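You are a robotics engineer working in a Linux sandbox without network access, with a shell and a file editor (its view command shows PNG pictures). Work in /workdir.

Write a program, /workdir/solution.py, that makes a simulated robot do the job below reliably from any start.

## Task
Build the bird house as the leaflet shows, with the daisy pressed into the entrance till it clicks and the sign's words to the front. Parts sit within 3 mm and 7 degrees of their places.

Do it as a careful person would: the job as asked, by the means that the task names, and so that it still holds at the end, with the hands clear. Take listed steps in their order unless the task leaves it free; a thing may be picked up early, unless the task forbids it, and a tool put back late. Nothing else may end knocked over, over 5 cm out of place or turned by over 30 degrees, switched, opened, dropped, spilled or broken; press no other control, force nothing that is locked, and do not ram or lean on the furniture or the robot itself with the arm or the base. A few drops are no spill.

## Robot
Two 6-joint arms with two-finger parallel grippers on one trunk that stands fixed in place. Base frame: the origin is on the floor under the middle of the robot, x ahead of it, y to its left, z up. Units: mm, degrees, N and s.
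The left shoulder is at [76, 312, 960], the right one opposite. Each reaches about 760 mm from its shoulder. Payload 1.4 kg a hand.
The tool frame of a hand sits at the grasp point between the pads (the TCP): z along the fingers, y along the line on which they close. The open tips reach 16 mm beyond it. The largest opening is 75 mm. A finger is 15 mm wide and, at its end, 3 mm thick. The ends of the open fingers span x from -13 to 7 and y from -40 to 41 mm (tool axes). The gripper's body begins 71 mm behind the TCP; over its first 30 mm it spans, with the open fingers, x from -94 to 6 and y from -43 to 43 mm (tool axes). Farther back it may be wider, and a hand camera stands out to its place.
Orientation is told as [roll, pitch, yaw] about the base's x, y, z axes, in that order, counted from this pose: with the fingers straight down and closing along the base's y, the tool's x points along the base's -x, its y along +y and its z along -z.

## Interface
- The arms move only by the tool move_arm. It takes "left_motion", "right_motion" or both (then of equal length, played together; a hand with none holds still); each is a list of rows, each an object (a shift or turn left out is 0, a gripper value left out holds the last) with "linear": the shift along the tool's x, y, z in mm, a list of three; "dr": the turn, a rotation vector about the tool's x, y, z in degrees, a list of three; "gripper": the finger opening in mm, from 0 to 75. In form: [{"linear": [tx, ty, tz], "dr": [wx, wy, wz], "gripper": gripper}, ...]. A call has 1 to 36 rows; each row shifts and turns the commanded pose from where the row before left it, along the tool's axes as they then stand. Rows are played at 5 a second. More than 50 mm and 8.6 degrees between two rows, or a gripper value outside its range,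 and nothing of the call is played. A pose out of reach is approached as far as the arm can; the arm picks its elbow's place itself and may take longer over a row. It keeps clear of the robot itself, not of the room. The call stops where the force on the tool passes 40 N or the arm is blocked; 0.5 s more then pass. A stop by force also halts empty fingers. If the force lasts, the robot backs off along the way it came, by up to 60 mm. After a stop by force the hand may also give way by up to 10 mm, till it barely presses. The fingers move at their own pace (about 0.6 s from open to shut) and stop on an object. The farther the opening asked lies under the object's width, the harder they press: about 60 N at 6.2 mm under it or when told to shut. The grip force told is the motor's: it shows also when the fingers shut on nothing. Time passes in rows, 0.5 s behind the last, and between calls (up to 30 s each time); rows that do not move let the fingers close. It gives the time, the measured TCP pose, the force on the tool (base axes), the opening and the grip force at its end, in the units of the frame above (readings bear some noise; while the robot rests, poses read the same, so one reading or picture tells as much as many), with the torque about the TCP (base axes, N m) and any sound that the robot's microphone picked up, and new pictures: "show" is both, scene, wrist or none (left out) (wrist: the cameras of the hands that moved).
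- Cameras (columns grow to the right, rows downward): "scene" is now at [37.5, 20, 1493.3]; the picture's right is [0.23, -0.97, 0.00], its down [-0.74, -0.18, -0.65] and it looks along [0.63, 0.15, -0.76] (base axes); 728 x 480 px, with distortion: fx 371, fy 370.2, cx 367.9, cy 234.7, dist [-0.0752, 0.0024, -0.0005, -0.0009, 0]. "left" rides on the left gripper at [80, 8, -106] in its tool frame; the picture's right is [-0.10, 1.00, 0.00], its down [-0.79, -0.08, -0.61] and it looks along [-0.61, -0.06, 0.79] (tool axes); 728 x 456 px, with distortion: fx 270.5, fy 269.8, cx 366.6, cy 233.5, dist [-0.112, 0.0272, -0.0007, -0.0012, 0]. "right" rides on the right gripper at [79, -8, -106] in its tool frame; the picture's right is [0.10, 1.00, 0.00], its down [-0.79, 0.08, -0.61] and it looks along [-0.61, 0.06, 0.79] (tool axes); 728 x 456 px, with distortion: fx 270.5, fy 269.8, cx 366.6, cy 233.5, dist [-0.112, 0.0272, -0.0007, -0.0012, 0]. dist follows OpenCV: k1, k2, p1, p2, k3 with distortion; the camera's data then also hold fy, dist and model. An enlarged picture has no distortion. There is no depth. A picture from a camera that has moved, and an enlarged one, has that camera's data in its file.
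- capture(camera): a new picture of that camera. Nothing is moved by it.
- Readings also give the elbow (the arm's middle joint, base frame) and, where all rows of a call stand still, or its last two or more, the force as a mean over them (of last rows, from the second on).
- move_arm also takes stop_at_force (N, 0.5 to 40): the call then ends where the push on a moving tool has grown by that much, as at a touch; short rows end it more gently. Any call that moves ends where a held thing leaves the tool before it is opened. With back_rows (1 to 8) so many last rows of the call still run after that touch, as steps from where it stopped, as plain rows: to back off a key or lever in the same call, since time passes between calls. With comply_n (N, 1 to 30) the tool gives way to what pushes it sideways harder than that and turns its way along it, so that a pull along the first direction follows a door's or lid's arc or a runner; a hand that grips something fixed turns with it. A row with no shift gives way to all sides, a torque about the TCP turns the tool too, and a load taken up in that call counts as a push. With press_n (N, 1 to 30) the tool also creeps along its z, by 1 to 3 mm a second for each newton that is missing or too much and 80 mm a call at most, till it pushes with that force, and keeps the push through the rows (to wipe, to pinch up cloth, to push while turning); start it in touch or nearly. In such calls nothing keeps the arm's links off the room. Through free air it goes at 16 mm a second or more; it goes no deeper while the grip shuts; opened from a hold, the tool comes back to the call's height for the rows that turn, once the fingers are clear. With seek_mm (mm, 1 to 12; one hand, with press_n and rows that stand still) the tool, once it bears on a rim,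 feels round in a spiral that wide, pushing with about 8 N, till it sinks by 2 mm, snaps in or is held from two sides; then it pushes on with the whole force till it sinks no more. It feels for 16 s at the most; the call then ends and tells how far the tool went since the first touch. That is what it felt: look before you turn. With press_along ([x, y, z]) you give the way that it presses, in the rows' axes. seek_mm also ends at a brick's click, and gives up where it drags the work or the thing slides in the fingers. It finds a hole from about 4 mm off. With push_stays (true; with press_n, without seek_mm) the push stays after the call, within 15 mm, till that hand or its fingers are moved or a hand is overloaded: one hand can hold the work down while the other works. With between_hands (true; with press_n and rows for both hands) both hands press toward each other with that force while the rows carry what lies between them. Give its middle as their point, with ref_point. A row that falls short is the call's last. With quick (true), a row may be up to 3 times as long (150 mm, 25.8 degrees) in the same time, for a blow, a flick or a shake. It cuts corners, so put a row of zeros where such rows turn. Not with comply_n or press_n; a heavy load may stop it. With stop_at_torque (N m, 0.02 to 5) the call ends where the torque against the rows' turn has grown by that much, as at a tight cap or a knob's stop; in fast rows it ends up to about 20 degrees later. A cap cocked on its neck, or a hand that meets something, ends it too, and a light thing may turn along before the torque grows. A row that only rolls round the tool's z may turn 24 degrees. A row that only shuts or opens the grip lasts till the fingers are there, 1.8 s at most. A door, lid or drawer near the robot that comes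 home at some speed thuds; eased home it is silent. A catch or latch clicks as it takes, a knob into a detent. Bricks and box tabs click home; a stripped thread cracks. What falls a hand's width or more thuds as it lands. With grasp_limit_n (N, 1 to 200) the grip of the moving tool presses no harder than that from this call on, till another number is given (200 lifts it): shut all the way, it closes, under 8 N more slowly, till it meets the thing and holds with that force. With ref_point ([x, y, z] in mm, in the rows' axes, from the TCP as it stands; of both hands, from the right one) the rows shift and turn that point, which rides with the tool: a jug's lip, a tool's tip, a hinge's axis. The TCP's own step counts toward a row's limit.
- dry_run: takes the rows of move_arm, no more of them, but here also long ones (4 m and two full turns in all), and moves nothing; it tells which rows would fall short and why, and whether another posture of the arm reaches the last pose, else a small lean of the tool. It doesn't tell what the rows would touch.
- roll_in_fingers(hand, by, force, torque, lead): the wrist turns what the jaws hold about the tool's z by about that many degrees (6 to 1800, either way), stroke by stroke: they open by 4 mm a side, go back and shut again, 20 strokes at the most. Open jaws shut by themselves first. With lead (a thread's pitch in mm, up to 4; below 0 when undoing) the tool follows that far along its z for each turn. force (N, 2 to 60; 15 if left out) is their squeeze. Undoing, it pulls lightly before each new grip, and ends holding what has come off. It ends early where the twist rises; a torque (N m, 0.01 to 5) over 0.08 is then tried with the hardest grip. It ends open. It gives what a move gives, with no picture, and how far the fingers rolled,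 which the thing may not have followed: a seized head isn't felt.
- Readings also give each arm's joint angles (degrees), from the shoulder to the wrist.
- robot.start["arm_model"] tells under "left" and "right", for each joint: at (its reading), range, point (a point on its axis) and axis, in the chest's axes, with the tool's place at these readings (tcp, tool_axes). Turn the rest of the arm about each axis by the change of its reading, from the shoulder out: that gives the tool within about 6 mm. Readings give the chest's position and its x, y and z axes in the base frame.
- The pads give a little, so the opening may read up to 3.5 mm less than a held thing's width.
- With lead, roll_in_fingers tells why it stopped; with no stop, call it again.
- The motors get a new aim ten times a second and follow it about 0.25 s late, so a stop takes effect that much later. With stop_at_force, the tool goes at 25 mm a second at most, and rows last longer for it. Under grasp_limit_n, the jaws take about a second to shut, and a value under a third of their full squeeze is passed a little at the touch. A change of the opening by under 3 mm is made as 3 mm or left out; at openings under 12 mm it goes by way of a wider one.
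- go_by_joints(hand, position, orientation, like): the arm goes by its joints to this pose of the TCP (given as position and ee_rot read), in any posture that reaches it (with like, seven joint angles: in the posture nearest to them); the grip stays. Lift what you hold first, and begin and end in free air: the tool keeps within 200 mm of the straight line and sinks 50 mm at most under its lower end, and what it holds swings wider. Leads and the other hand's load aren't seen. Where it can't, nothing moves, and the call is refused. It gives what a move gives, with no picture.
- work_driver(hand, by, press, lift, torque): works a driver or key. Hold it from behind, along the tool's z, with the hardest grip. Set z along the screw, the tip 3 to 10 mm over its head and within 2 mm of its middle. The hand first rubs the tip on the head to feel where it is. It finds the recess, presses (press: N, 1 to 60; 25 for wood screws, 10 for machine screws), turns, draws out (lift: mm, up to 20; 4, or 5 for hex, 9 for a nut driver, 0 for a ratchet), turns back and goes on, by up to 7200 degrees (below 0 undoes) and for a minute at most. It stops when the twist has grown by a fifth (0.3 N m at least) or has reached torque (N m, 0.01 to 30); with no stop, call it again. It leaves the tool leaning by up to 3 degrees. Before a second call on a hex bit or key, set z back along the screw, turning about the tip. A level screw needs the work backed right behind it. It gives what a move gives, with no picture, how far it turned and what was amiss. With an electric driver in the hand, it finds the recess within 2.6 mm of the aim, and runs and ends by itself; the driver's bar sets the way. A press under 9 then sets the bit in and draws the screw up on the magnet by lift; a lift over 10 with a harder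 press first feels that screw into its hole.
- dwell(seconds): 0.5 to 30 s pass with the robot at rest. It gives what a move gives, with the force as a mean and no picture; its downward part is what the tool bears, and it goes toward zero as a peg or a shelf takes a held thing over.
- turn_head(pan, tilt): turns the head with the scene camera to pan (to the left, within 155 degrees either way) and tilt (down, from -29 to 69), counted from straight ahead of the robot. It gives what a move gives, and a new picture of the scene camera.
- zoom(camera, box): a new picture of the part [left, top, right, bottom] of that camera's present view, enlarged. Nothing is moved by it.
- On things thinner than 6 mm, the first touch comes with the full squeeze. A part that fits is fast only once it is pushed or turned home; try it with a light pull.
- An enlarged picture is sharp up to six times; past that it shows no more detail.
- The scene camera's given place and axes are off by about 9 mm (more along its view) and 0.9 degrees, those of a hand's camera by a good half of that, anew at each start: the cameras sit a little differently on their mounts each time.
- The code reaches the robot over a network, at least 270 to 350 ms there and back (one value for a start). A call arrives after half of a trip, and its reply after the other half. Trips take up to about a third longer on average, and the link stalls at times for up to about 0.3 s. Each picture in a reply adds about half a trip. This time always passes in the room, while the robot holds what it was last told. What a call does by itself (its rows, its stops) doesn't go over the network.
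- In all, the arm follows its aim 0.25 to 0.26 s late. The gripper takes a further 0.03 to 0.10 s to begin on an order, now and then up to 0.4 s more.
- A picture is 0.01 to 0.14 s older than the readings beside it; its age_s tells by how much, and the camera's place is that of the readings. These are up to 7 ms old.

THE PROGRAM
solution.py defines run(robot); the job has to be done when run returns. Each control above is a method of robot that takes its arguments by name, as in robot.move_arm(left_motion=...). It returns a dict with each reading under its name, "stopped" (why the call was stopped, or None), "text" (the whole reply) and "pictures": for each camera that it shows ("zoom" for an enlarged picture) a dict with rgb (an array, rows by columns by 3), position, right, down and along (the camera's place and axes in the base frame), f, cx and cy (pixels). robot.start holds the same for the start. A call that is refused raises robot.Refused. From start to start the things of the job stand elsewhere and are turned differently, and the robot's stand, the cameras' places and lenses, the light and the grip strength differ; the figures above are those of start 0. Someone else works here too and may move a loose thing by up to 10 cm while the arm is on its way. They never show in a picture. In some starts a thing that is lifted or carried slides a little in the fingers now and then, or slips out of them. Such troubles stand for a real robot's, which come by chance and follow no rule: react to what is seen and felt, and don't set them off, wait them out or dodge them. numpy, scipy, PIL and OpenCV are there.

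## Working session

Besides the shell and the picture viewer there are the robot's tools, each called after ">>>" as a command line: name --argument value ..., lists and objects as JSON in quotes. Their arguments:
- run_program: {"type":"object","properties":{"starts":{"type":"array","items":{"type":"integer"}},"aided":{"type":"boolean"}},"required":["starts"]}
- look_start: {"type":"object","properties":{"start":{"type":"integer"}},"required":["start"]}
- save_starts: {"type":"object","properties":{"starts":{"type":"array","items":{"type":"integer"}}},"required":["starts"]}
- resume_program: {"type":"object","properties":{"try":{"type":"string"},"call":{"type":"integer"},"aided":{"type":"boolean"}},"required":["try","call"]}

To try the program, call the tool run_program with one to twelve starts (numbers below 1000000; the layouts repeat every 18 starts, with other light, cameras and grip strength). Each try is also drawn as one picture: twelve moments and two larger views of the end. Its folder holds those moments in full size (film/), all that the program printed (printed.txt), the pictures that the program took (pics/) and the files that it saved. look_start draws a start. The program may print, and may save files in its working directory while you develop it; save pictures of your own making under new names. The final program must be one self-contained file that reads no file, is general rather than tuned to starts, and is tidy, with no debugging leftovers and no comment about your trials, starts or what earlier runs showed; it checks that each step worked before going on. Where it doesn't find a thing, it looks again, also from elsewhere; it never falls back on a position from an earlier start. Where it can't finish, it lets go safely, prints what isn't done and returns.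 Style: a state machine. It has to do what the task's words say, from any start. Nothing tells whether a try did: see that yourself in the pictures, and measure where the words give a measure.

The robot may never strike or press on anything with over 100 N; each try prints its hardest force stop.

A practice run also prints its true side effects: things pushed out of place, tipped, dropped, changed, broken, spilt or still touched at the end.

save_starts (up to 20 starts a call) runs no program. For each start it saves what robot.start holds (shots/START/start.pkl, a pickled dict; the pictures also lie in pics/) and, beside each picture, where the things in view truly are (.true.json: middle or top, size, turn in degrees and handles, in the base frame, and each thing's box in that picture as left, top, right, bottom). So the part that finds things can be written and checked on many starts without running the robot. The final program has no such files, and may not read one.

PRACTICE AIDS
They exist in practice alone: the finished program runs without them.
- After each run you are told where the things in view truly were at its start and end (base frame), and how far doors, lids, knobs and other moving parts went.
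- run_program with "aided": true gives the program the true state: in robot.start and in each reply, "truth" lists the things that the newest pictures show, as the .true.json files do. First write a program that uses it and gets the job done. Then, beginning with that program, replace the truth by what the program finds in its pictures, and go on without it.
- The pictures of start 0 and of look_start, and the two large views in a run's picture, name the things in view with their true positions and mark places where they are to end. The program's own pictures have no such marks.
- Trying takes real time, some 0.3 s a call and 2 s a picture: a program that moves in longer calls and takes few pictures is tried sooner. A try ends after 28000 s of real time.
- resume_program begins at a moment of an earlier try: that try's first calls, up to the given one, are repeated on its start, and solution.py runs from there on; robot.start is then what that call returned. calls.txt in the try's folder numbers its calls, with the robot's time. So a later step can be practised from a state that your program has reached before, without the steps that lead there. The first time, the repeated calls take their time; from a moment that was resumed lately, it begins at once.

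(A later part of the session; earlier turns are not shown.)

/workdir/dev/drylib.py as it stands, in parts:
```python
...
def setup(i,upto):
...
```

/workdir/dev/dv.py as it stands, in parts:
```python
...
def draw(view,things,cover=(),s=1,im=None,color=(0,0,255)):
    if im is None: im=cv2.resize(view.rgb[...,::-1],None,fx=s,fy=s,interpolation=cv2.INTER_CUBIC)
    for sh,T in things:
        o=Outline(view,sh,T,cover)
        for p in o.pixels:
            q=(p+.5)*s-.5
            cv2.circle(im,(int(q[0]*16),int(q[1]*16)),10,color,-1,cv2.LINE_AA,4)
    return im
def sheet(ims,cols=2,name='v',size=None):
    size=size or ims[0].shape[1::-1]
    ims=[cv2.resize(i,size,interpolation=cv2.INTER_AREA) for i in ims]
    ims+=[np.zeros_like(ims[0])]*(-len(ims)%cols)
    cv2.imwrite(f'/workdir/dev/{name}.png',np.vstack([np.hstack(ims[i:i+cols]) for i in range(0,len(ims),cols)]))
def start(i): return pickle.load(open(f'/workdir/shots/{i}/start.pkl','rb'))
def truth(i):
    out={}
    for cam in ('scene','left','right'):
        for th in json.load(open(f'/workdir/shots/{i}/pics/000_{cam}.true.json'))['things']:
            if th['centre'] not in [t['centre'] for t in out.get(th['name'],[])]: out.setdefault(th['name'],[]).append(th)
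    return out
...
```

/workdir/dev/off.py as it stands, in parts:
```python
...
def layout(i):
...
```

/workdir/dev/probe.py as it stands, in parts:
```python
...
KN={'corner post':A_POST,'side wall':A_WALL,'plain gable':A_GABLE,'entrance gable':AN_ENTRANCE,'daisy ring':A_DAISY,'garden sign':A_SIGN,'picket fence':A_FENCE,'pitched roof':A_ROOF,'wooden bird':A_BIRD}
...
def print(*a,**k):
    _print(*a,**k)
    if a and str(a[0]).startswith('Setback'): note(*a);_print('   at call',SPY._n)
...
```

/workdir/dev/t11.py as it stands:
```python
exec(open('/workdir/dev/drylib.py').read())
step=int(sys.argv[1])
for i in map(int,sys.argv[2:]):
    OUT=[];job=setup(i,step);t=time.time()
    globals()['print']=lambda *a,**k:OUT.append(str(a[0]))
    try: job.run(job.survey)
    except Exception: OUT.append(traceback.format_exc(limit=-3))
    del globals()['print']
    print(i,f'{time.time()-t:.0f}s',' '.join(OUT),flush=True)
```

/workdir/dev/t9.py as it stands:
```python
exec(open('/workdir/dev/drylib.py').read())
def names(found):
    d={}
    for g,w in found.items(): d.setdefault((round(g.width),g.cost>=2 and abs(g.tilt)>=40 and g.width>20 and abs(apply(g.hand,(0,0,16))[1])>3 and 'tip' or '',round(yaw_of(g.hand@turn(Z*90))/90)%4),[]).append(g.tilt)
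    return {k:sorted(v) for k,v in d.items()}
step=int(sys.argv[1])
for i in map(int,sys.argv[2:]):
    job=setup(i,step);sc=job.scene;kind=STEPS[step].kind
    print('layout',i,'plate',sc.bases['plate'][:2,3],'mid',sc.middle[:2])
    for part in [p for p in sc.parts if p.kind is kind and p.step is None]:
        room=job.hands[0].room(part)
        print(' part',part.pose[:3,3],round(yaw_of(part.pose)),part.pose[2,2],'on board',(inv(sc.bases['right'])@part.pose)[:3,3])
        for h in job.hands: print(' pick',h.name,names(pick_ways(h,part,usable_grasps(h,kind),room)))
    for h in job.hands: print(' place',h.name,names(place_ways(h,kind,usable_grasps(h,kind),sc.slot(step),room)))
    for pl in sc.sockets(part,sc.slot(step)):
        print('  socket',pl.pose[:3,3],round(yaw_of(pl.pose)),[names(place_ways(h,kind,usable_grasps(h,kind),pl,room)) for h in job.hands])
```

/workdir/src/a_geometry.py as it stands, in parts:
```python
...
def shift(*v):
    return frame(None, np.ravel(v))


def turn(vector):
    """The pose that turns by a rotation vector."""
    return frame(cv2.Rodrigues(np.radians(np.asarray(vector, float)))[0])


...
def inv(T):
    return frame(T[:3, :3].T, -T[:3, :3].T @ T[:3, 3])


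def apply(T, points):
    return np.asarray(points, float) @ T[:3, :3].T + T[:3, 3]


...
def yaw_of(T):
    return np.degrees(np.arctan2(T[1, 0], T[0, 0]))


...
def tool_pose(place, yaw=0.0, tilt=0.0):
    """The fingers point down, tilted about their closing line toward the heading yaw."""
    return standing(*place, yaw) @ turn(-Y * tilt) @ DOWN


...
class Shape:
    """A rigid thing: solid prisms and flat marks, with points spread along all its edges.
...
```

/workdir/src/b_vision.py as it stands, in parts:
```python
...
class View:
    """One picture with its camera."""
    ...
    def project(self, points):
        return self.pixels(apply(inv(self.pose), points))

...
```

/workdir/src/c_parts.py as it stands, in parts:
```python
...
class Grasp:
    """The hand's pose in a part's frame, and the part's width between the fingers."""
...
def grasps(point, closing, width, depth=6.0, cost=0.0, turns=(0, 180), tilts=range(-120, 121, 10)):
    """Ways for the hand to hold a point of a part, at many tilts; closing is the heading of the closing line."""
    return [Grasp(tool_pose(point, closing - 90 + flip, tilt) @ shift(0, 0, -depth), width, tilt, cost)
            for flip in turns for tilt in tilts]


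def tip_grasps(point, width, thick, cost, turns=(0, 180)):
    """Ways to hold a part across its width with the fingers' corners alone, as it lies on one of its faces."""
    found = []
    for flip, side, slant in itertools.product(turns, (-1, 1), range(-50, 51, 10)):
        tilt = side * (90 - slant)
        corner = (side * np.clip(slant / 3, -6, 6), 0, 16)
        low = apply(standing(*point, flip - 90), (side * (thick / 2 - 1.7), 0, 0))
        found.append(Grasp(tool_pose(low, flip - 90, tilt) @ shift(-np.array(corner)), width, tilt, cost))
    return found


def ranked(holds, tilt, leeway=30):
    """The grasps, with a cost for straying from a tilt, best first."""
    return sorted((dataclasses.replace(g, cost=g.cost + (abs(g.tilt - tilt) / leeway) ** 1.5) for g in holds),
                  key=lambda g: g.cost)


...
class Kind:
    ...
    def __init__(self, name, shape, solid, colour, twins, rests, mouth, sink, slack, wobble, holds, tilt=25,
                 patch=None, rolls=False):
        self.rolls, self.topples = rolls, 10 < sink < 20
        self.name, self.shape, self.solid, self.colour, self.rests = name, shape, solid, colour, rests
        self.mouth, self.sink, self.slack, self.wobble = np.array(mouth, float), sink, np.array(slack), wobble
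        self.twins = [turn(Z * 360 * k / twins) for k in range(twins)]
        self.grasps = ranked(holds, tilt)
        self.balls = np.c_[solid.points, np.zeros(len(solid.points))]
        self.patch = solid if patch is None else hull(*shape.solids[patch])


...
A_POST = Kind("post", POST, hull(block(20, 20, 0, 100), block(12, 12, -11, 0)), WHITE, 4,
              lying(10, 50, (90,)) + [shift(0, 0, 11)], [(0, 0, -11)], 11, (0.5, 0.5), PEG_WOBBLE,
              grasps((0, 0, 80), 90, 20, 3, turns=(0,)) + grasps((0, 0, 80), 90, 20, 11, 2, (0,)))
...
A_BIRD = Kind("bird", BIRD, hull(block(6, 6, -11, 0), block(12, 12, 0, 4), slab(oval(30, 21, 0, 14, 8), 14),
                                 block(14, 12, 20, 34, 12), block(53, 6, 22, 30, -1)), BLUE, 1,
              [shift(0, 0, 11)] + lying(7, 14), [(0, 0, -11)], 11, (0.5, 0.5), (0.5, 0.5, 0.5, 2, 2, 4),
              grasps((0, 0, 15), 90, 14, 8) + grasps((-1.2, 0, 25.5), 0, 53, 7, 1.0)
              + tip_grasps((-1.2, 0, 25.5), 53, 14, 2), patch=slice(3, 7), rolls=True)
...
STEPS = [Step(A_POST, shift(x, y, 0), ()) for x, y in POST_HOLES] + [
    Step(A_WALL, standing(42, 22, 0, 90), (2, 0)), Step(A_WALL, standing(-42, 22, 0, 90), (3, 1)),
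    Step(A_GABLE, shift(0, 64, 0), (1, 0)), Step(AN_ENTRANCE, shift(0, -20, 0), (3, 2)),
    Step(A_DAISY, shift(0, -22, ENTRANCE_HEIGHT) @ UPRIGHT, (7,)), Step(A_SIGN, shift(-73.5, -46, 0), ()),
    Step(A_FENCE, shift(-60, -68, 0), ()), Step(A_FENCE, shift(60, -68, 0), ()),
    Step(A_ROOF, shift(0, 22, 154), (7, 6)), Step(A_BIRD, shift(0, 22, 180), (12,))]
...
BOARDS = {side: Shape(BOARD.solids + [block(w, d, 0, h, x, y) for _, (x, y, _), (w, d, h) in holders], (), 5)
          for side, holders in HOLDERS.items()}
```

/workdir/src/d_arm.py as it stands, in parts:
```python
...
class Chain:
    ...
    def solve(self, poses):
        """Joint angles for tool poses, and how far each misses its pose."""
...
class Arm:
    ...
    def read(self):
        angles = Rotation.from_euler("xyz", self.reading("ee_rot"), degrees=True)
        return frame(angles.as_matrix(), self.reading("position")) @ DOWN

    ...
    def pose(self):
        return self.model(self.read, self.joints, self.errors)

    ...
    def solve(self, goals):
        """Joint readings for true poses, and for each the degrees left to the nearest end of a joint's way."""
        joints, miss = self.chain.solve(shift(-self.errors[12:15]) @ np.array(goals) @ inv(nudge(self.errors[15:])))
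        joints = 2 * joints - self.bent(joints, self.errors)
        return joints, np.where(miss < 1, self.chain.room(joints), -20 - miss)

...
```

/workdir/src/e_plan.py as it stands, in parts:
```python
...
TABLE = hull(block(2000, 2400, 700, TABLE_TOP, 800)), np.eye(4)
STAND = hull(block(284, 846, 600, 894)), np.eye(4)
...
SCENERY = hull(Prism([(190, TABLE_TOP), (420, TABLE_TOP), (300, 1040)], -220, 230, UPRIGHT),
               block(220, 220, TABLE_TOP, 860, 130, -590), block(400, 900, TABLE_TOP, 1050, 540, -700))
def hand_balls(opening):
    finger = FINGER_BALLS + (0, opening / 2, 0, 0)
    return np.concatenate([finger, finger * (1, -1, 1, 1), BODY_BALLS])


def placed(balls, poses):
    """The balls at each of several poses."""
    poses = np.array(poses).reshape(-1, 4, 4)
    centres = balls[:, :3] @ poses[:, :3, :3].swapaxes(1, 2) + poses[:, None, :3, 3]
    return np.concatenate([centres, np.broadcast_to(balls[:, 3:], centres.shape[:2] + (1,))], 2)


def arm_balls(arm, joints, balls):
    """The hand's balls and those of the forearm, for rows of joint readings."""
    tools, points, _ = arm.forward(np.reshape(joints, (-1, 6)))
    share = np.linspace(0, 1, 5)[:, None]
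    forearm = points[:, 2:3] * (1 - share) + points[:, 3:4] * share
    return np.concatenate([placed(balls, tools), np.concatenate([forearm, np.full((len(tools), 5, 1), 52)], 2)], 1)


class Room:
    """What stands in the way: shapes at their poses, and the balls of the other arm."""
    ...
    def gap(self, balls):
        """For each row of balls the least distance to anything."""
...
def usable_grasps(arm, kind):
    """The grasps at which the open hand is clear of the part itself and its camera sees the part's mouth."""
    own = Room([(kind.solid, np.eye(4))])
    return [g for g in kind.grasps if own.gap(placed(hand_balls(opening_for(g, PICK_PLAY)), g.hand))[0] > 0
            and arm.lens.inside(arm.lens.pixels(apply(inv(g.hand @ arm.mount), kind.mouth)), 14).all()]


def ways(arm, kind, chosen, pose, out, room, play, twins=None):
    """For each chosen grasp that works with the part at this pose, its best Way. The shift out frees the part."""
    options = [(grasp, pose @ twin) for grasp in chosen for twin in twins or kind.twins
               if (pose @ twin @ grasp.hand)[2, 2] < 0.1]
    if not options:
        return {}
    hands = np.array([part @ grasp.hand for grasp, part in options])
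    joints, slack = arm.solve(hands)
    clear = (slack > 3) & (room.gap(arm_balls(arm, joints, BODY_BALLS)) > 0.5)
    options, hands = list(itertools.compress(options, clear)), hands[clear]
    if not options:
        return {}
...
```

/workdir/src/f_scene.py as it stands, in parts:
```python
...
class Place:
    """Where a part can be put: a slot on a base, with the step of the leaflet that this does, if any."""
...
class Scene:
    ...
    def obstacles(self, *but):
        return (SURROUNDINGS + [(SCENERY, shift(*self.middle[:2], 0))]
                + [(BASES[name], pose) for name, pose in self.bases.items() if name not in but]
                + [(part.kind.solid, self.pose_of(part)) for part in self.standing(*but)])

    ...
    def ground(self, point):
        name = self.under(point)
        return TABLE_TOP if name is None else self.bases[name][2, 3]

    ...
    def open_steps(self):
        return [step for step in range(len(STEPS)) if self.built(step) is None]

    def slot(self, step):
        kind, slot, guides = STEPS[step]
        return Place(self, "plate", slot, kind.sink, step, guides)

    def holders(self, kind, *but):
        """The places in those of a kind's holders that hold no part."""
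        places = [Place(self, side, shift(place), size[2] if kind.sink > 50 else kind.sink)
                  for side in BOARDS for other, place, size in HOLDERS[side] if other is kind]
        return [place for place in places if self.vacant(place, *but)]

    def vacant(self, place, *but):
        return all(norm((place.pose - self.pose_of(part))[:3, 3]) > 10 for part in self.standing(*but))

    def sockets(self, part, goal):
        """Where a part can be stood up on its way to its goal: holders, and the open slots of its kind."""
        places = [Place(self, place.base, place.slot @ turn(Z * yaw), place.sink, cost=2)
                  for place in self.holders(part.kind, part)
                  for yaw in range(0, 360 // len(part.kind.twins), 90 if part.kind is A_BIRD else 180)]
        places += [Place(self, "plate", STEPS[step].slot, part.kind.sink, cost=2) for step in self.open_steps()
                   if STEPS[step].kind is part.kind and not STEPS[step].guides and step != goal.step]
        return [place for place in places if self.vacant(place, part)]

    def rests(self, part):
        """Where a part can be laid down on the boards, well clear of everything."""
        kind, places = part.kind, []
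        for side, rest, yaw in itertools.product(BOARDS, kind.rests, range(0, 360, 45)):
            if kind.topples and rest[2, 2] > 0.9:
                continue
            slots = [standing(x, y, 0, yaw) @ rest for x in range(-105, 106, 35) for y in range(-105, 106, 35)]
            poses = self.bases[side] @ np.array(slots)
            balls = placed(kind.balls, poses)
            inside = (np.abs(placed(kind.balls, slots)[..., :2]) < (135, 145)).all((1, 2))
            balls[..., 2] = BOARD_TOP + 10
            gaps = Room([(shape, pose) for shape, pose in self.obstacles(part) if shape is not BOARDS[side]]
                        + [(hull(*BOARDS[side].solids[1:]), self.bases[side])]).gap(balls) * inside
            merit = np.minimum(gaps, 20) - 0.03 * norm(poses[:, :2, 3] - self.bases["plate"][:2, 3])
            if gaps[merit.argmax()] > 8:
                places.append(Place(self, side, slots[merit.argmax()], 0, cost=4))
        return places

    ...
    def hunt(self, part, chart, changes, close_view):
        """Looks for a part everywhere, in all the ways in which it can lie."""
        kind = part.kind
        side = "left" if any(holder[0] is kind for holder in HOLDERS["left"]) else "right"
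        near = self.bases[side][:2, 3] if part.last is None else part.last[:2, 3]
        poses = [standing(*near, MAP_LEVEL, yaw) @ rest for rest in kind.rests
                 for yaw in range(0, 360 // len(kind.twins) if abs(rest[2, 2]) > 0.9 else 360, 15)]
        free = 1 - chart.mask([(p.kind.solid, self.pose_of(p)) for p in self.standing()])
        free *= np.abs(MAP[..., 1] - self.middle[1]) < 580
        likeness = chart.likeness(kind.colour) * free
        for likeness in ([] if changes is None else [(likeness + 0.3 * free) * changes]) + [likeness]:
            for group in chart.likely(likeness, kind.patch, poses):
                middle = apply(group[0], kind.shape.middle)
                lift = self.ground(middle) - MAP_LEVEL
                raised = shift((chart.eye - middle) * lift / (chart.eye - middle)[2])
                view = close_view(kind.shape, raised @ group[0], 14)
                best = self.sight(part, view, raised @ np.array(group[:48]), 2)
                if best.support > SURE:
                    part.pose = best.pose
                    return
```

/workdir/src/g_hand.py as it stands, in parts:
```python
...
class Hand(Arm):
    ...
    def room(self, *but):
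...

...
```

```bash
cd /workdir && cat > dev/t15.py <<'E'
exec(open('/workdir/dev/drylib.py').read())
for i in (1,13):
    job=setup(i,13);sc=job.scene;h=job.hands[1];part=sc.parts[13];room=h.room(part)
    print(part.pose)
    for g in usable_grasps(h,A_BIRD):
        H=part.pose@g.hand
        if g.width>20 and H[2,2]<-.5:
            q,sl=h.solve([H]);b=placed(hand_balls(67),H)
            print(g.tilt,round(g.cost,1),H[:3,2],H[:3,3],sl,'ground',(b[0,:,2]-b[0,:,3]).min()-sc.ground(part.pose[:3,3]),'room',room.gap(b),room.gap(arm_balls(h,q,hand_balls(67))))
E
OMP_NUM_THREADS=1 python dev/t15.py
```

```text
[[  -0.29   -0.      0.96  447.22]
 [   0.96   -0.      0.29 -359.36]
 [   0.      1.      0.    763.  ]
 [   0.      0.      0.      1.  ]]
40 1.4 [-0.73 -0.22 -0.64] [ 477.08 -351.48  767.5 ] [-96.53] ground -22.43679582486061 room [-16.44] [-9.91]
50 1.8 [-0.61 -0.19 -0.77] [ 476.26 -351.73  768.36] [-76.58] ground -4.751125646190076 room [-4.02] [-2.18]
60 2.3 [-0.48 -0.15 -0.87] [ 475.3  -352.02  769.06] [-49.04] ground -4.794228634060005 room [-3.33] [-3.32]
40 2.4 [-0.73 -0.22 -0.64] [ 487.36 -348.34  763.39] [-104.11] ground -26.547973996395626 room [-20.55] [-5.78]
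50 2.8 [-0.61 -0.19 -0.77] [ 486.18 -348.7   766.1 ] [-84.32] ground -7.013451316238502 room [-4.32] [-3.8]
70 2.8 [-0.33 -0.1  -0.94] [ 474.24 -352.35  769.58] [-3.1] ground -4.509354447027135 room [-3.49] [-3.49]
60 3.3 [-0.48 -0.15 -0.87] [ 484.57 -349.19  768.56] [-58.16] ground -5.300000000000068 room [-3.83] [-3.77]
80 3.5 [-0.17 -0.05 -0.98] [ 473.12 -352.69  769.89] [20.77] ground -3.905158843111508 room [-3.91] [-3.91]
70 3.8 [-0.33 -0.1  -0.94] [ 482.58 -349.8   770.68] [-25.21] ground -3.4042417199079864 room [-3.4] [-3.72]
90 4.2 [-0.  0. -1.] [ 471.95 -353.05  770.  ] [31.18] ground -3.0 room [-3.] [-3.]
-40 4.2 [-0.73 -0.22 -0.64] [ 477.08 -351.48  767.5 ] [-51.36] ground -9.595548669890604 room [-3.62] [-3.45]
80 4.5 [-0.17 -0.05 -0.98] [ 477.75 -351.28  772.88] [18.98] ground -0.920716324891373 room [-0.92] [-0.93]
100 5.0 [ 0.17  0.05 -0.98] [ 470.79 -353.4   769.89] [38.7] ground -3.905158843111508 room [-3.91] [-3.91]
-50 5.0 [-0.61 -0.19 -0.77] [ 476.26 -351.73  768.36] [-45.96] ground -4.751125646190076 room [-3.25] [-3.25]
90 5.2 [-0.  0. -1.] [ 471.95 -353.05  773.7 ] [31.09] ground 0.7000000000000455 room [0.7] [0.7]
-40 5.2 [-0.73 -0.22 -0.64] [ 487.36 -348.34  763.39] [-59.14] ground -13.70672684142562 room [-7.71] [-4.17]
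110 5.8 [ 0.33  0.1  -0.94] [ 469.66 -353.75  769.58] [45.22] ground -4.509354447027135 room [-3.49] [-3.49]
-60 5.8 [-0.48 -0.15 -0.87] [ 475.3  -352.02  769.06] [-42.86] ground -4.794228634060005 room [-3.21] [-3.2]
100 6.0 [ 0.17  0.05 -0.98] [ 466.16 -354.82  772.88] [39.38] ground -0.920716324891373 room [-0.92] [-0.92]
-50 6.0 [-0.61 -0.19 -0.77] [ 486.18 -348.7   766.1 ] [-28.67] ground -7.013451316238502 room [-4.07] [-3.88]
120 6.6 [ 0.48  0.15 -0.87] [ 468.61 -354.07  769.06] [51.] ground -4.794228634060005 room [-3.21] [-3.21]
-70 6.6 [-0.33 -0.1  -0.94] [ 474.24 -352.35  769.58] [-39.92] ground -4.509354447027135 room [-3.57] [-3.57]
110 6.8 [ 0.33  0.1  -0.94] [ 461.33 -356.3   770.68] [46.37] ground -3.4042417199079864 room [-3.4] [-3.41]
-60 6.8 [-0.48 -0.15 -0.87] [ 484.57 -349.19  768.56] [-43.25] ground -5.300000000000068 room [-2.7] [-2.7]
-80 7.5 [-0.17 -0.05 -0.98] [ 473.12 -352.69  769.89] [-37.23] ground -3.905158843111508 room [-4.49] [-4.49]
120 7.6 [ 0.48  0.15 -0.87] [ 459.33 -356.91  768.56] [52.18] ground -5.300000000000068 room [-2.7] [-2.7]
-70 7.6 [-0.33 -0.1  -0.94] [ 482.58 -349.8   770.68] [-40.35] ground -3.4042417199079864 room [-3.4] [-3.4]
-90 8.5 [ 0. -0. -1.] [ 471.95 -353.05  770.  ] [-34.9] ground -3.0 room [-4.65] [-4.65]
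130 8.5 [ 0.61  0.19 -0.77] [ 457.72 -357.4   766.1 ] [45.48] ground -7.013451316238502 room [-4.07] [-4.07]
-80 8.5 [-0.17 -0.05 -0.98] [ 477.75 -351.28  772.88] [-37.51] ground -0.920716324891373 room [-3.08] [-3.08]
-100 9.5 [ 0.17  0.05 -0.98] [ 470.79 -353.4   769.89] [-33.08] ground -3.905158843111508 room [-4.23] [-4.23]
140 9.5 [ 0.73  0.22 -0.64] [ 456.54 -357.76  763.39] [37.04] ground -13.706726841425507 room [-7.71] [-7.71]
-90 9.5 [ 0. -0. -1.] [ 471.95 -353.05  773.7 ] [-34.9] ground 0.7000000000000455 room [-4.65] [-4.65]
-100 10.5 [ 0.17  0.05 -0.98] [ 466.16 -354.82  772.88] [-32.69] ground -0.920716324891373 room [-2.64] [-2.64]
-110 10.5 [ 0.33  0.1  -0.94] [ 469.66 -353.75  769.58] [-31.94] ground -4.509354447027135 room [-3.49] [-3.49]
-110 11.5 [ 0.33  0.1  -0.94] [ 461.33 -356.3   770.68] [-31.14] ground -3.4042417199079864 room [-3.4] [-3.41]
-120 11.6 [ 0.48  0.15 -0.87] [ 468.61 -354.07  769.06] [-31.71] ground -4.794228634060005 room [-3.33] [-3.33]
-120 12.6 [ 0.48  0.15 -0.87] [ 459.33 -356.91  768.56] [-30.73] ground -5.300000000000068 room [-3.83] [-3.83]
-130 13.7 [ 0.61  0.19 -0.77] [ 457.72 -357.4   766.1 ] [-31.55] ground -7.013451316238502 room [-5.8] [-5.8]
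-140 14.9 [ 0.73  0.22 -0.64] [ 456.54 -357.76  763.39] [-33.98] ground -26.547973996395626 room [-20.55] [-20.55]
[[  -0.02   -0.      1.    560.99]
 [   1.     -0.      0.02 -417.29]
 [   0.      1.      0.    757.  ]
 [   0.      0.      0.      1.  ]]
40 1.4 [-0.77 -0.01 -0.64] [ 591.86 -417.95  761.5 ] [-192.16] ground -22.43679582486061 room [-71.29] [-5.76]
50 1.8 [-0.64 -0.01 -0.77] [ 591.   -417.97  762.36] [-170.7] ground -4.751125646190076 room [-56.13] [-6.12]
60 2.3 [-0.5  -0.01 -0.87] [ 590.   -417.99  763.06] [-149.29] ground -4.794228634060005 room [-36.69] [-7.4]
40 2.4 [-0.77 -0.01 -0.64] [ 602.61 -417.77  757.39] [-199.88] ground -26.547973996395626 room [-82.04] [-5.36]
50 2.8 [-0.64 -0.01 -0.77] [ 601.38 -417.79  760.1 ] [-178.01] ground -7.013451316238502 room [-66.51] [-6.03]
70 2.8 [-0.34 -0.01 -0.94] [ 588.9  -418.01  763.58] [-126.55] ground -4.509354447027135 room [-13.55] [-7.68]
60 3.3 [-0.5  -0.01 -0.87] [ 599.7  -417.82  762.56] [-156.01] ground -5.300000000000068 room [-46.38] [-6.63]
80 3.5 [-0.17 -0.   -0.98] [ 587.72 -418.03  763.89] [-100.02] ground -3.905158843111508 room [-3.91] [-8.3]
70 3.8 [-0.34 -0.01 -0.94] [ 597.61 -417.85  764.68] [-132.67] ground -3.4042417199079864 room [-22.27] [-6.93]
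90 4.2 [-0.  0. -1.] [ 586.5  -418.05  764.  ] [-66.77] ground -3.0 room [-3.] [-6.93]
-40 4.2 [-0.77 -0.01 -0.64] [ 591.86 -417.95  761.5 ] [-138.94] ground -9.595548669890604 room [-41.69] [-4.97]
80 4.5 [-0.17 -0.   -0.98] [ 592.56 -417.94  766.88] [-103.8] ground -0.920716324891373 room [-0.92] [-5.92]
100 5.0 [ 0.17  0.   -0.98] [ 585.29 -418.07  763.89] [-25.94] ground -3.905158843111508 room [-3.91] [-4.48]
-50 5.0 [-0.64 -0.01 -0.77] [ 591.   -417.97  762.36] [-117.37] ground -4.751125646190076 room [-37.37] [-6.23]
90 5.2 [-0.  0. -1.] [ 586.5  -418.05  767.7 ] [-67.04] ground 0.7000000000000455 room [0.7] [-3.56]
-40 5.2 [-0.77 -0.01 -0.64] [ 602.61 -417.77  757.39] [-145.99] ground -13.70672684142562 room [-42.29] [-5.82]
110 5.8 [ 0.34  0.01 -0.94] [ 584.11 -418.09  763.58] [21.11] ground -4.509354447027135 room [-4.51] [-4.51]
-60 5.8 [-0.5  -0.01 -0.87] [ 590.   -417.99  763.06] [-93.9] ground -4.794228634060005 room [-28.52] [-8.57]
100 6.0 [ 0.17  0.   -0.98] [ 580.44 -418.15  766.88] [-0.62] ground -0.920716324891373 room [-0.92] [-1.02]
-50 6.0 [-0.64 -0.01 -0.77] [ 601.38 -417.79  760.1 ] [-123.99] ground -7.013451316238502 room [-47.75] [-7.64]
120 6.6 [ 0.5   0.01 -0.87] [ 583.   -418.11  763.06] [31.4] ground -4.794228634060005 room [-4.79] [-4.79]
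-70 6.6 [-0.34 -0.01 -0.94] [ 588.9  -418.01  763.58] [-63.14] ground -4.509354447027135 room [-15.41] [-8.36]
110 6.8 [ 0.34  0.01 -0.94] [ 575.39 -418.24  764.68] [23.47] ground -3.4042417199079864 room [-3.4] [-3.4]
-60 6.8 [-0.5  -0.01 -0.87] [ 599.7  -417.82  762.56] [-100.54] ground -5.300000000000068 room [-38.22] [-8.84]
-80 7.5 [-0.17 -0.   -0.98] [ 587.72 -418.03  763.89] [-24.79] ground -3.905158843111508 room [-3.91] [-4.35]
120 7.6 [ 0.5   0.01 -0.87] [ 573.31 -418.28  762.56] [33.31] ground -5.300000000000068 room [-5.3] [-5.3]
-70 7.6 [-0.34 -0.01 -0.94] [ 597.61 -417.85  764.68] [-70.67] ground -3.4042417199079864 room [-24.12] [-7.75]
-90 8.5 [ 0. -0. -1.] [ 586.5  -418.05  764.  ] [-47.16] ground -3.0 room [-3.] [-3.]
130 8.5 [ 0.64  0.01 -0.77] [ 571.62 -418.31  760.1 ] [40.63] ground -7.013451316238502 room [-7.01] [-7.02]
-80 8.5 [-0.17 -0.   -0.98] [ 592.56 -417.94  766.88] [-33.55] ground -0.920716324891373 room [-3.27] [-1.91]
-100 9.5 [ 0.17  0.   -0.98] [ 585.29 -418.07  763.89] [-46.46] ground -3.905158843111508 room [-3.91] [-3.91]
140 9.5 [ 0.77  0.01 -0.64] [ 570.39 -418.33  757.39] [46.24] ground -13.70672684142562 room [-19.71] [-19.71]
-90 9.5 [ 0. -0. -1.] [ 586.5  -418.05  767.7 ] [-47.16] ground 0.7000000000000455 room [0.7] [0.7]
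-100 10.5 [ 0.17  0.   -0.98] [ 580.44 -418.15  766.88] [-46.3] ground -0.920716324891373 room [-0.92] [-0.92]
-110 10.5 [ 0.34  0.01 -0.94] [ 584.11 -418.09  763.58] [-46.23] ground -4.509354447027135 room [-4.51] [-4.51]
-110 11.5 [ 0.34  0.01 -0.94] [ 575.39 -418.24  764.68] [-45.92] ground -3.4042417199079864 room [-3.4] [-3.4]
-120 11.6 [ 0.5   0.01 -0.87] [ 583.   -418.11  763.06] [-46.57] ground -4.794228634060005 room [-4.79] [-4.81]
-120 12.6 [ 0.5   0.01 -0.87] [ 573.31 -418.28  762.56] [-46.21] ground -5.300000000000068 room [-5.3] [-5.3]
-130 13.7 [ 0.64  0.01 -0.77] [ 571.62 -418.31  760.1 ] [-47.19] ground -7.013451316238502 room [-11.68] [-11.68]
-140 14.9 [ 0.77  0.01 -0.64] [ 570.39 -418.33  757.39] [-48.93] ground -26.547973996395626 room [-26.55] [-26.55]
```

```bash
cd /workdir && python - <<'E'
p='src/c_parts.py';s=open(p).read()
a=s.index('        tilt = side * (90 - slant)');b=s.index('    return found\n\n\ndef ranked')
s=s[:a]+'''        tilt, down = side * (90 - slant), apply(turn(Z * (flip - 90)), side * X)
        hand = tool_pose(point, flip - 90, tilt) @ shift(side * 3.5 * np.sign(slant), 0, -13.5)
        lowest = ((apply(hand, [(-6, 0, 16), (6, 0, 16)]) - point) @ down).max()
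        found.append(Grasp(shift(down * (thick / 2 - 1.7 - lowest)) @ hand, width, tilt, cost))
'''+s[b:]
s=s.replace("self.rolls, self.topples = rolls, 10 < sink < 20","self.rolls = rolls")
open(p,'w').write(s)
p='src/f_scene.py';s=open(p).read()
a=s.index('        places = [Place(self, place.base, place.slot @ turn(Z * yaw)');b=s.index('    def rests(self')
s=s[:a]+'''        kind = part.kind
        slots = [self.slot(step) for step in self.open_steps() if STEPS[step].kind is kind]
        slots = [slot for slot in slots if kind is A_BIRD or not slot.guides and slot.step != goal.step]
        return [Place(self, place.base, place.slot @ turn(Z * yaw), place.sink, None, place.guides, 2)
                for place in self.holders(kind, part) + slots if self.vacant(place, part)
                for yaw in range(0, 360 // len(kind.twins), 45 if kind is A_BIRD else 180)]

'''+s[b:]
s=s.replace("if kind.topples and rest[2, 2] > 0.9:","if kind in (A_POST, A_BIRD) and rest[2, 2] > 0.9:")
open(p,'w').write(s)
p='src/e_plan.py';s=open(p).read()
s=s.replace("[2, 2] < 0.1]","[2, 2] < 0.4]")
open(p,'w').write(s)
E
export OMP_NUM_THREADS=1; (python dev/t11.py 13 0 1 2 3 4 5 6 7 8 > /tmp/a0 &  python dev/t11.py 13 9 10 11 12 13 14 15 16 17 > /tmp/a1; wait; cat /tmp/a0 /tmp/a1)
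```

```text
0 1s bir:R53/40 The bird house is built.
1 10s bir:R53/80 bir:L53/40 The bird house is built.
2 10s bir:R14/50 bir:L14/50 The bird house is built.
3 1s bir:R53/30 The bird house is built.
4 1s bir:R53/40 The bird house is built.
5 1s bir:R53/50 The bird house is built.
6 1s bir:R53/30 The bird house is built.
7 10s bir:R53/50 bir:R14/40 The bird house is built.
8 5s Setback: the bird cannot be brought to its place. Setback: the bird cannot be brought to its place. Not done:
9 1s bir:R14/40 The bird house is built.
10 1s bir:R53/40 The bird house is built.
11 9s bir:R14/40 bir:L14/50 The bird house is built.
12 1s bir:R14/40 The bird house is built.
13 41s bir:R53/110 bir:R53/70 bir:R14/40 The bird house is built.
14 1s bir:R14/40 The bird house is built.
15 11s bir:R14/20 bir:R53/40 The bird house is built.
16 1s bir:R53/30 The bird house is built.
17 1s bir:R14/40 The bird house is built.
```

```bash
cd /workdir && OMP_NUM_THREADS=1 python dev/t9.py 13 8 | cut -c1-260; python - <<'E'
exec(open('/workdir/dev/drylib.py').read())
for i in range(18):
    P,BL,BR,parts=layout(i)
    for k,p in parts:
        if k is A_BIRD: print(i,p[:3,3],round(yaw_of(p)),(inv(BR)@p)[:3,3])
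E
```

```text
layout 8 plate [478.34  56.78] mid [548.34  56.78]
 part [ 701.15 -363.31  761.  ] -160 1.0 on board [118.31 156.15   5.  ]
 pick left {}
 pick right {}
 place left {(14, '', 1): [40, 50, 60, 70, 80, 90], (53, '', 2): [30, 40, 40, 50, 50, 60], (53, 'tip', 2): [60, 70, 70, 80, 80, 90, 90], (14, '', 3): [-60, -50, -40, -30]}
 place right {(14, '', 3): [50, 60, 70, 80, 90, 100], (53, '', 2): [50, 50, 60], (53, 'tip', 2): [60, 70, 70, 80, 80, 90, 90, 100, 100]}
  socket [ 630. -345.  768.] -90 [{}, {(53, '', 2): [30, 40, 40, 50, 50]}]
  socket [ 630. -345.  768.] -45 [{}, {(14, '', 1): [30, 40, 50], (53, '', 2): [30, 40, 40]}]
  socket [ 630. -345.  768.] 0 [{}, {(14, '', 1): [30, 40, 50]}]
  socket [ 630. -345.  768.] 45 [{}, {(14, '', 1): [30], (53, '', 0): [30, 40, 40, 50, 50]}]
  socket [ 630. -345.  768.] 90 [{}, {(53, '', 0): [30, 40, 40, 50, 50]}]
  socket [ 630. -345.  768.] 135 [{}, {(14, '', 3): [30, 40, 50], (53, '', 0): [30, 40]}]
  socket [ 630. -345.  768.] 180 [{}, {(14, '', 3): [30, 40, 50]}]
  socket [ 630. -345.  768.] -135 [{}, {(14, '', 3): [30], (53, '', 2): [30, 40, 40, 50, 50]}]
  socket [500.34  56.78 946.  ] -90 [{(14, '', 1): [40, 50, 60, 70, 80, 90], (53, '', 2): [30, 40, 40, 50, 50, 60], (53, 'tip', 2): [60, 70, 70, 80, 80, 90, 90], (14, '', 3): [-60, -50, -40, -30]}, {(14, '', 3): [50, 60, 70, 80, 90, 100], (53, '', 2): [50, 50,
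  socket [500.34  56.78 946.  ] -45 [{(14, '', 1): [30, 40, 50, 60, 70, 80, 90]}, {(53, '', 2): [40, 40, 50, 50, 60], (53, 'tip', 2): [60, 70, 70, 80, 80, 90, 90]}]
  socket [500.34  56.78 946.  ] 0 [{(14, '', 1): [30, 40, 50, 60, 70, 80, 90], (53, '', 0): [40, 50, 50, 60], (53, 'tip', 0): [60, 70, 70, 80, 80, 90, 90], (53, '', 2): [-60, -50, -40, -30], (53, 'tip', 2): [-70, -70, -60, -50, -40]}, {(14, '', 1): [50, 60, 70
  socket [500.34  56.78 946.  ] 45 [{(53, '', 0): [30, 40, 40, 50, 50, 60], (53, 'tip', 0): [60, 70, 70, 80, 80, 90, 90]}, {(14, '', 1): [40, 50, 60, 70, 80, 90]}]
  socket [500.34  56.78 946.  ] 90 [{(14, '', 3): [40, 50, 60, 70, 80, 90], (53, '', 0): [30, 40, 40, 50, 50, 60], (53, 'tip', 0): [60, 70, 70, 80, 80, 90, 90], (14, '', 1): [-60, -50, -40, -30]}, {(14, '', 1): [50, 60, 70, 80, 90, 100], (53, '', 0): [50, 50, 
  socket [500.34  56.78 946.  ] 135 [{(14, '', 3): [30, 40, 50, 60, 70, 80, 90]}, {(53, '', 0): [40, 40, 50, 50, 60], (53, 'tip', 0): [60, 70, 70, 80, 80, 90, 90]}]
  socket [500.34  56.78 946.  ] 180 [{(14, '', 3): [30, 40, 50, 60, 70, 80, 90], (53, '', 2): [50, 50, 60], (53, 'tip', 2): [60, 70, 70, 80, 80, 90, 90], (53, '', 0): [-60, -50, -40, -30], (53, 'tip', 0): [-70, -70, -60, -50, -40]}, {(14, '', 3): [50, 60, 70, 
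  socket [500.34  56.78 946.  ] -135 [{(53, '', 2): [30, 40, 40, 50, 50, 60], (53, 'tip', 2): [60, 70, 70, 80, 80, 90, 90]}, {(14, '', 3): [40, 50, 60, 70, 80, 90]}]
0 [ 582.02 -333.9   767.  ] -89 [98.91 84.97 11.  ]
1 [ 447.22 -359.36  763.  ] 107 [118.46  32.82   7.  ]
2 [ 674.83 -299.35  767.  ] -23 [103.28 144.22  11.  ]
3 [ 424.91 -376.9   767.  ] -96 [99.9  85.05 11.  ]
4 [ 537.14 -393.28  767.  ] -162 [115.41 134.53  11.  ]
5 [ 521.  -288.9  767. ] -90 [98.9 85.  11. ]
6 [ 430.  -394.9  767. ] -90 [99.9 85.  11. ]
7 [ 650.75 -453.5   761.  ] 34 [108.5  155.75   5.  ]
8 [ 701.15 -363.31  761.  ] -160 [118.31 156.15   5.  ]
9 [ 604.14 -391.28  767.  ] -162 [111.58 121.66  11.  ]
10 [ 623.23 -337.46  767.  ] -149 [105.53 114.95  11.  ]
11 [ 656.82 -377.63  767.  ] 24 [ 85.92 125.69  11.  ]
12 [ 467.12 -333.2   767.  ] -167 [ 84.91 125.32  11.  ]
13 [ 560.99 -417.29  757.  ] 91 [ 77.68 176.72   1.  ]
14 [ 643.11 -379.16  767.  ] -170 [ 84.16 148.11  11.  ]
15 [ 506.87 -348.22  767.  ] -14 [129.3   89.29  11.  ]
16 [ 520.37 -451.65  767.  ] -134 [110.21 148.87  11.  ]
17 [ 513.11 -388.11  767.  ] -173 [115.09 102.73  11.  ]
```

>>> look_start --start 8

```text
time_s: 0.0
left_position: [254.4, 477.1, 970.0]
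left_ee_rot: [0.4, 0.4, 0.0]
left_force: [-0.1, -0.2, -0.5]
left_ft_torque: [-0.05, 0.04, -0.02]
left_finger_gap: 74.9
left_grip_force: 0.1
left_joint angles: [-36.3, 5.5, 0.0, 101.2, 73.4, 90.5, -36.3]
left_elbow: [97.0, 327.1, 1223.0]
right_position: [271.1, -455.2, 968.0]
right_ee_rot: [-0.8, -0.1, -0.1]
right_force: [0.2, 0.8, 0.1]
right_ft_torque: [-0.01, 0.02, 0.01]
right_finger_gap: 74.9
right_grip_force: 0.1
right_joint angles: [-30.9, 5.4, 0.0, 101.7, 72.4, 90.7, -30.9]
right_elbow: [97.9, -322.9, 1223.0]
chest position: [-0.1, 0.0, 960.0]
chest axes: [[1.0, -0.0002, 0.0], [0.0002, 1.0, 0.0], [0.0, 0.0, 1.0]]
head pan, tilt: [4.2, 64.9]
pictures: runs/023_start8/pics/000_scene.png, runs/023_start8/pics/000_right.png, runs/023_start8/pics/000_left.png
```

View /workdir/runs/023_start8/pics/000_scene.png

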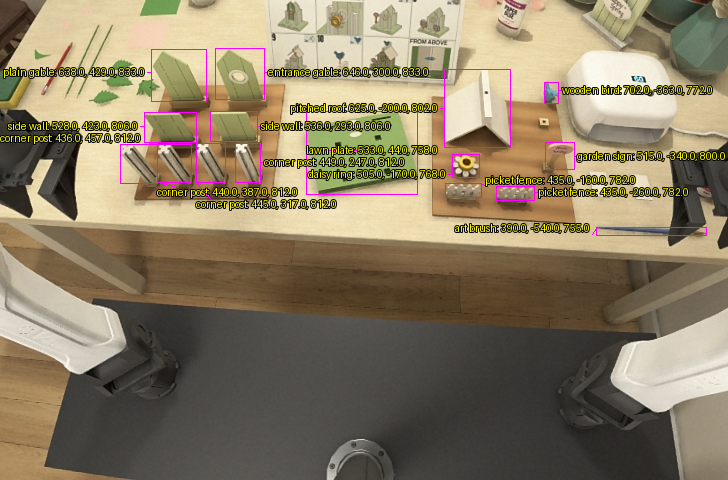

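```bash
cd /workdir && cat > dev/t15.py <<'E'
exec(open('/workdir/dev/drylib.py').read())
def nm(o): return 'STAND' if o is STAND else 'TABLE' if o is TABLE else 'SCEN' if o[0] is SCENERY else next((kk.name for kk in KN.values() if kk.solid is o[0]),'base')
for i in (8,7):
    job=setup(i,13);sc=job.scene;h=job.hands[1];part=sc.parts[13];room=h.room(part);obs=sc.obstacles(part)
    for g in ranked(grasps((0,0,15),90,14,8,tilts=range(-70,71,5)),25):
        H=part.pose@g.hand
        q,sl=h.solve([H,shift(0,0,35)@H,H@shift(0,0,-45)]);b=arm_balls(h,q[:1],hand_balls(28))
        if sl[0]>-15:
            gaps=[Room([o]).gap(b)[0] for o in obs];k=np.argsort(gaps)[:2]
            print(i,g.tilt,H[:3,2],q[0],sl,[(nm(obs[j]),round(float(gaps[j]),1)) for j in k])
print(h.chain.range)
E
OMP_NUM_THREADS=1 python dev/t15.py
```

```text
8 40 [ 0.6   0.22 -0.77] [ -9.02  78.91  27.89  36.94  71.83 -23.02] [ 6.45  1.07 17.16] [('SCEN', -16.2), ('base', 9.1)]
8 45 [ 0.66  0.24 -0.71] [ -9.7   70.8   46.87  21.36  69.49 -21.97] [15.93 14.69 23.59] [('SCEN', -14.8), ('base', 9.3)]
8 50 [ 0.72  0.26 -0.64] [-10.38  66.87  57.9    9.44  67.21 -20.64] [21.45 20.77 28.42] [('SCEN', -13.8), ('base', 9.6)]
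8 55 [ 0.77  0.28 -0.57] [-11.04  64.65  66.05  -1.43  65.02 -19.04] [25.52 25.21 32.28] [('SCEN', -13.5), ('TABLE', -3.5)]
8 60 [ 0.81  0.3  -0.5 ] [-11.67  63.6   72.42 -11.86  62.95 -17.14] [28.71 28.71 35.4 ] [('TABLE', -16.9), ('SCEN', -15.4)]
8 65 [ 0.85  0.31 -0.42] [-12.27  63.54  77.39 -22.05  61.06 -14.94] [31.2  31.48 37.88] [('TABLE', -30.3), ('SCEN', -24.6)]
8 70 [ 0.88  0.32 -0.34] [-12.83  64.38  81.09 -32.04  59.37 -12.44] [33.04 33.63 39.73] [('TABLE', -43.5), ('SCEN', -36.5)]
7 40 [ 0.53  0.36 -0.77] [-20.58  77.27  29.66  47.14  58.41 -47.13] [ 7.33  2.55 13.29] [('SCEN', -35.5), ('base', 9.0)]
7 45 [ 0.59  0.4  -0.71] [-21.75  71.39  43.68  35.55  54.24 -46.08] [14.34 12.68 18.73] [('SCEN', -37.1), ('base', 9.1)]
7 50 [ 0.64  0.43 -0.64] [-22.88  68.22  52.67  26.04  50.09 -44.57] [18.84 17.83 22.79] [('SCEN', -37.3), ('base', 9.3)]
7 55 [ 0.68  0.46 -0.57] [-23.98  66.29  59.66  16.92  46.02 -42.52] [22.33 21.73 26.08] [('SCEN', -36.9), ('TABLE', -3.5)]
7 60 [ 0.72  0.48 -0.5 ] [-25.01  65.26  65.39   7.62  42.06 -39.78] [25.19 24.93 28.84] [('SCEN', -37.5), ('TABLE', -16.9)]
7 65 [ 0.75  0.51 -0.42] [-25.98  65.04  70.15  -2.2   38.3  -36.18] [27.58 27.62 31.18] [('TABLE', -30.3), ('SCEN', -28.1)]
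7 70 [ 0.78  0.53 -0.34] [-26.87  65.61  74.03 -12.86  34.83 -31.53] [29.51 29.88 29.56] [('TABLE', -43.5), ('SCEN', -40.2)]
7 -20 [ 0.28  0.19 -0.94] [-22.49  83.13  19.34  66.17  73.43 125.17] [ -7.17 -22.26  -5.78] [('SCEN', -28.9), ('base', 9.4)]
7 -25 [ 0.35  0.24 -0.91] [-23.6   75.11  37.94  52.92  69.1  125.  ] [-7.   -7.01 -5.2 ] [('SCEN', -32.7), ('base', 9.2)]
7 -30 [ 0.41  0.28 -0.87] [-24.66  71.99  46.91  44.39  64.72 125.12] [-7.12 -7.12 -4.88] [('SCEN', -35.2), ('base', 9.1)]
7 -35 [ 0.48  0.32 -0.82] [-25.65  70.25  53.42  36.84  60.33 125.56] [-7.56 -7.56 -4.86] [('SCEN', -37.1), ('base', 9.0)]
7 -40 [ 0.53  0.36 -0.77] [-26.57  69.4   58.52  29.67  55.96 126.38] [-8.38 -8.38 -5.19] [('SCEN', -38.6), ('base', 6.8)]
7 -45 [ 0.59  0.4  -0.71] [-27.39  69.22  62.64  22.55  51.63 127.65] [-9.65 -9.65 -5.94] [('SCEN', -51.3), ('base', 0.7)]
7 -50 [ 0.64  0.43 -0.64] [-28.12  69.6   66.    15.27  47.38 129.46] [-11.46 -11.46  -7.22] [('SCEN', -62.2), ('base', -7.7)]
7 -55 [ 0.68  0.46 -0.57] [-28.73  70.5   68.7    7.59  43.28 131.95] [-13.95 -13.95  -9.18] [('SCEN', -57.3), ('TABLE', -12.7)]
[[-148.  173.]
 [ -88.  118.]
 [   2.  175.]
 [ -88.   88.]
 [   2.  178.]
 [-118.  118.]]
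```

```bash
cd /workdir && cat dev/dv.py | head -60; python - <<'E'
exec(open('/workdir/dev/drylib.py').read())
names_=collections.Counter()
for i in range(18):
    T=truth(i);P,BL,BR,parts=layout(i);mid=(BL[:3,3]+BR[:3,3])/2
    for n in T:
        if n not in KN: names_[n]+=1
print(names_)
E
```

```text
import sys,glob,json,pickle,time
for f in sorted(glob.glob('/workdir/src/*.py')):
    exec(compile(open(f).read(),f,'exec'))
np.set_printoptions(precision=2,suppress=True,linewidth=170)
def load(p):
    p=p[:-4] if p.endswith('.png') else p
    d=json.load(open(p+'.json'));d['rgb']=cv2.imread(p+'.png')[...,::-1].copy();return View(d)
def draw(view,things,cover=(),s=1,im=None,color=(0,0,255)):
    if im is None: im=cv2.resize(view.rgb[...,::-1],None,fx=s,fy=s,interpolation=cv2.INTER_CUBIC)
    for sh,T in things:
        o=Outline(view,sh,T,cover)
        for p in o.pixels:
            q=(p+.5)*s-.5
            cv2.circle(im,(int(q[0]*16),int(q[1]*16)),10,color,-1,cv2.LINE_AA,4)
    return im
def sheet(ims,cols=2,name='v',size=None):
    size=size or ims[0].shape[1::-1]
    ims=[cv2.resize(i,size,interpolation=cv2.INTER_AREA) for i in ims]
    ims+=[np.zeros_like(ims[0])]*(-len(ims)%cols)
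    cv2.imwrite(f'/workdir/dev/{name}.png',np.vstack([np.hstack(ims[i:i+cols]) for i in range(0,len(ims),cols)]))
def start(i): return pickle.load(open(f'/workdir/shots/{i}/start.pkl','rb'))
def truth(i):
    out={}
    for cam in ('scene','left','right'):
        for th in json.load(open(f'/workdir/shots/{i}/pics/000_{cam}.true.json'))['things']:
            if th['centre'] not in [t['centre'] for t in out.get(th['name'],[])]: out.setdefault(th['name'],[]).append(th)
    return out
def asview(d):
    v=View.__new__(View);v.__dict__.update(d);return v
Counter({'lawn plate': 18, 'roof board': 11, 'art brush': 6, 'wall board': 1})
```

```bash
cd /workdir && cat > dev/t16.py <<'E'
exec(open('/workdir/dev/drylib.py').read())
ims=[]
for i in (8,7,2,13,1,16):
    P,BL,BR,parts=layout(i);mid=(BL[:3,3]+BR[:3,3])/2
    v=View(start(i)['pictures']['scene'])
    sh=Shape(SCENERY.solids[1:2],(),4)
    im=draw(v,[(sh,shift(mid[0],mid[1],0)),(BOARDS['right'],BR)],s=3)
    c=(v.project([mid+(130,-520,40)])[0]*3).astype(int).clip((350,250),(728*3-350,1440-250))
    ims.append(im[c[1]-250:c[1]+250,c[0]-350:c[0]+350]);print(i,mid,yaw_of(BR))
sheet(ims,2)
E
OMP_NUM_THREADS=1 python dev/t16.py
```

```text
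8 [548.34  56.78 756.  ] -90.0
7 [493.44 -49.79 756.  ] -90.0
2 [532.65 100.95 756.  ] -92.0
13 [386.4  -51.49 756.  ] -91.0
1 [404.06  55.16 756.  ] -89.0
16 [387.04 -52.85 756.  ] -94.0
```

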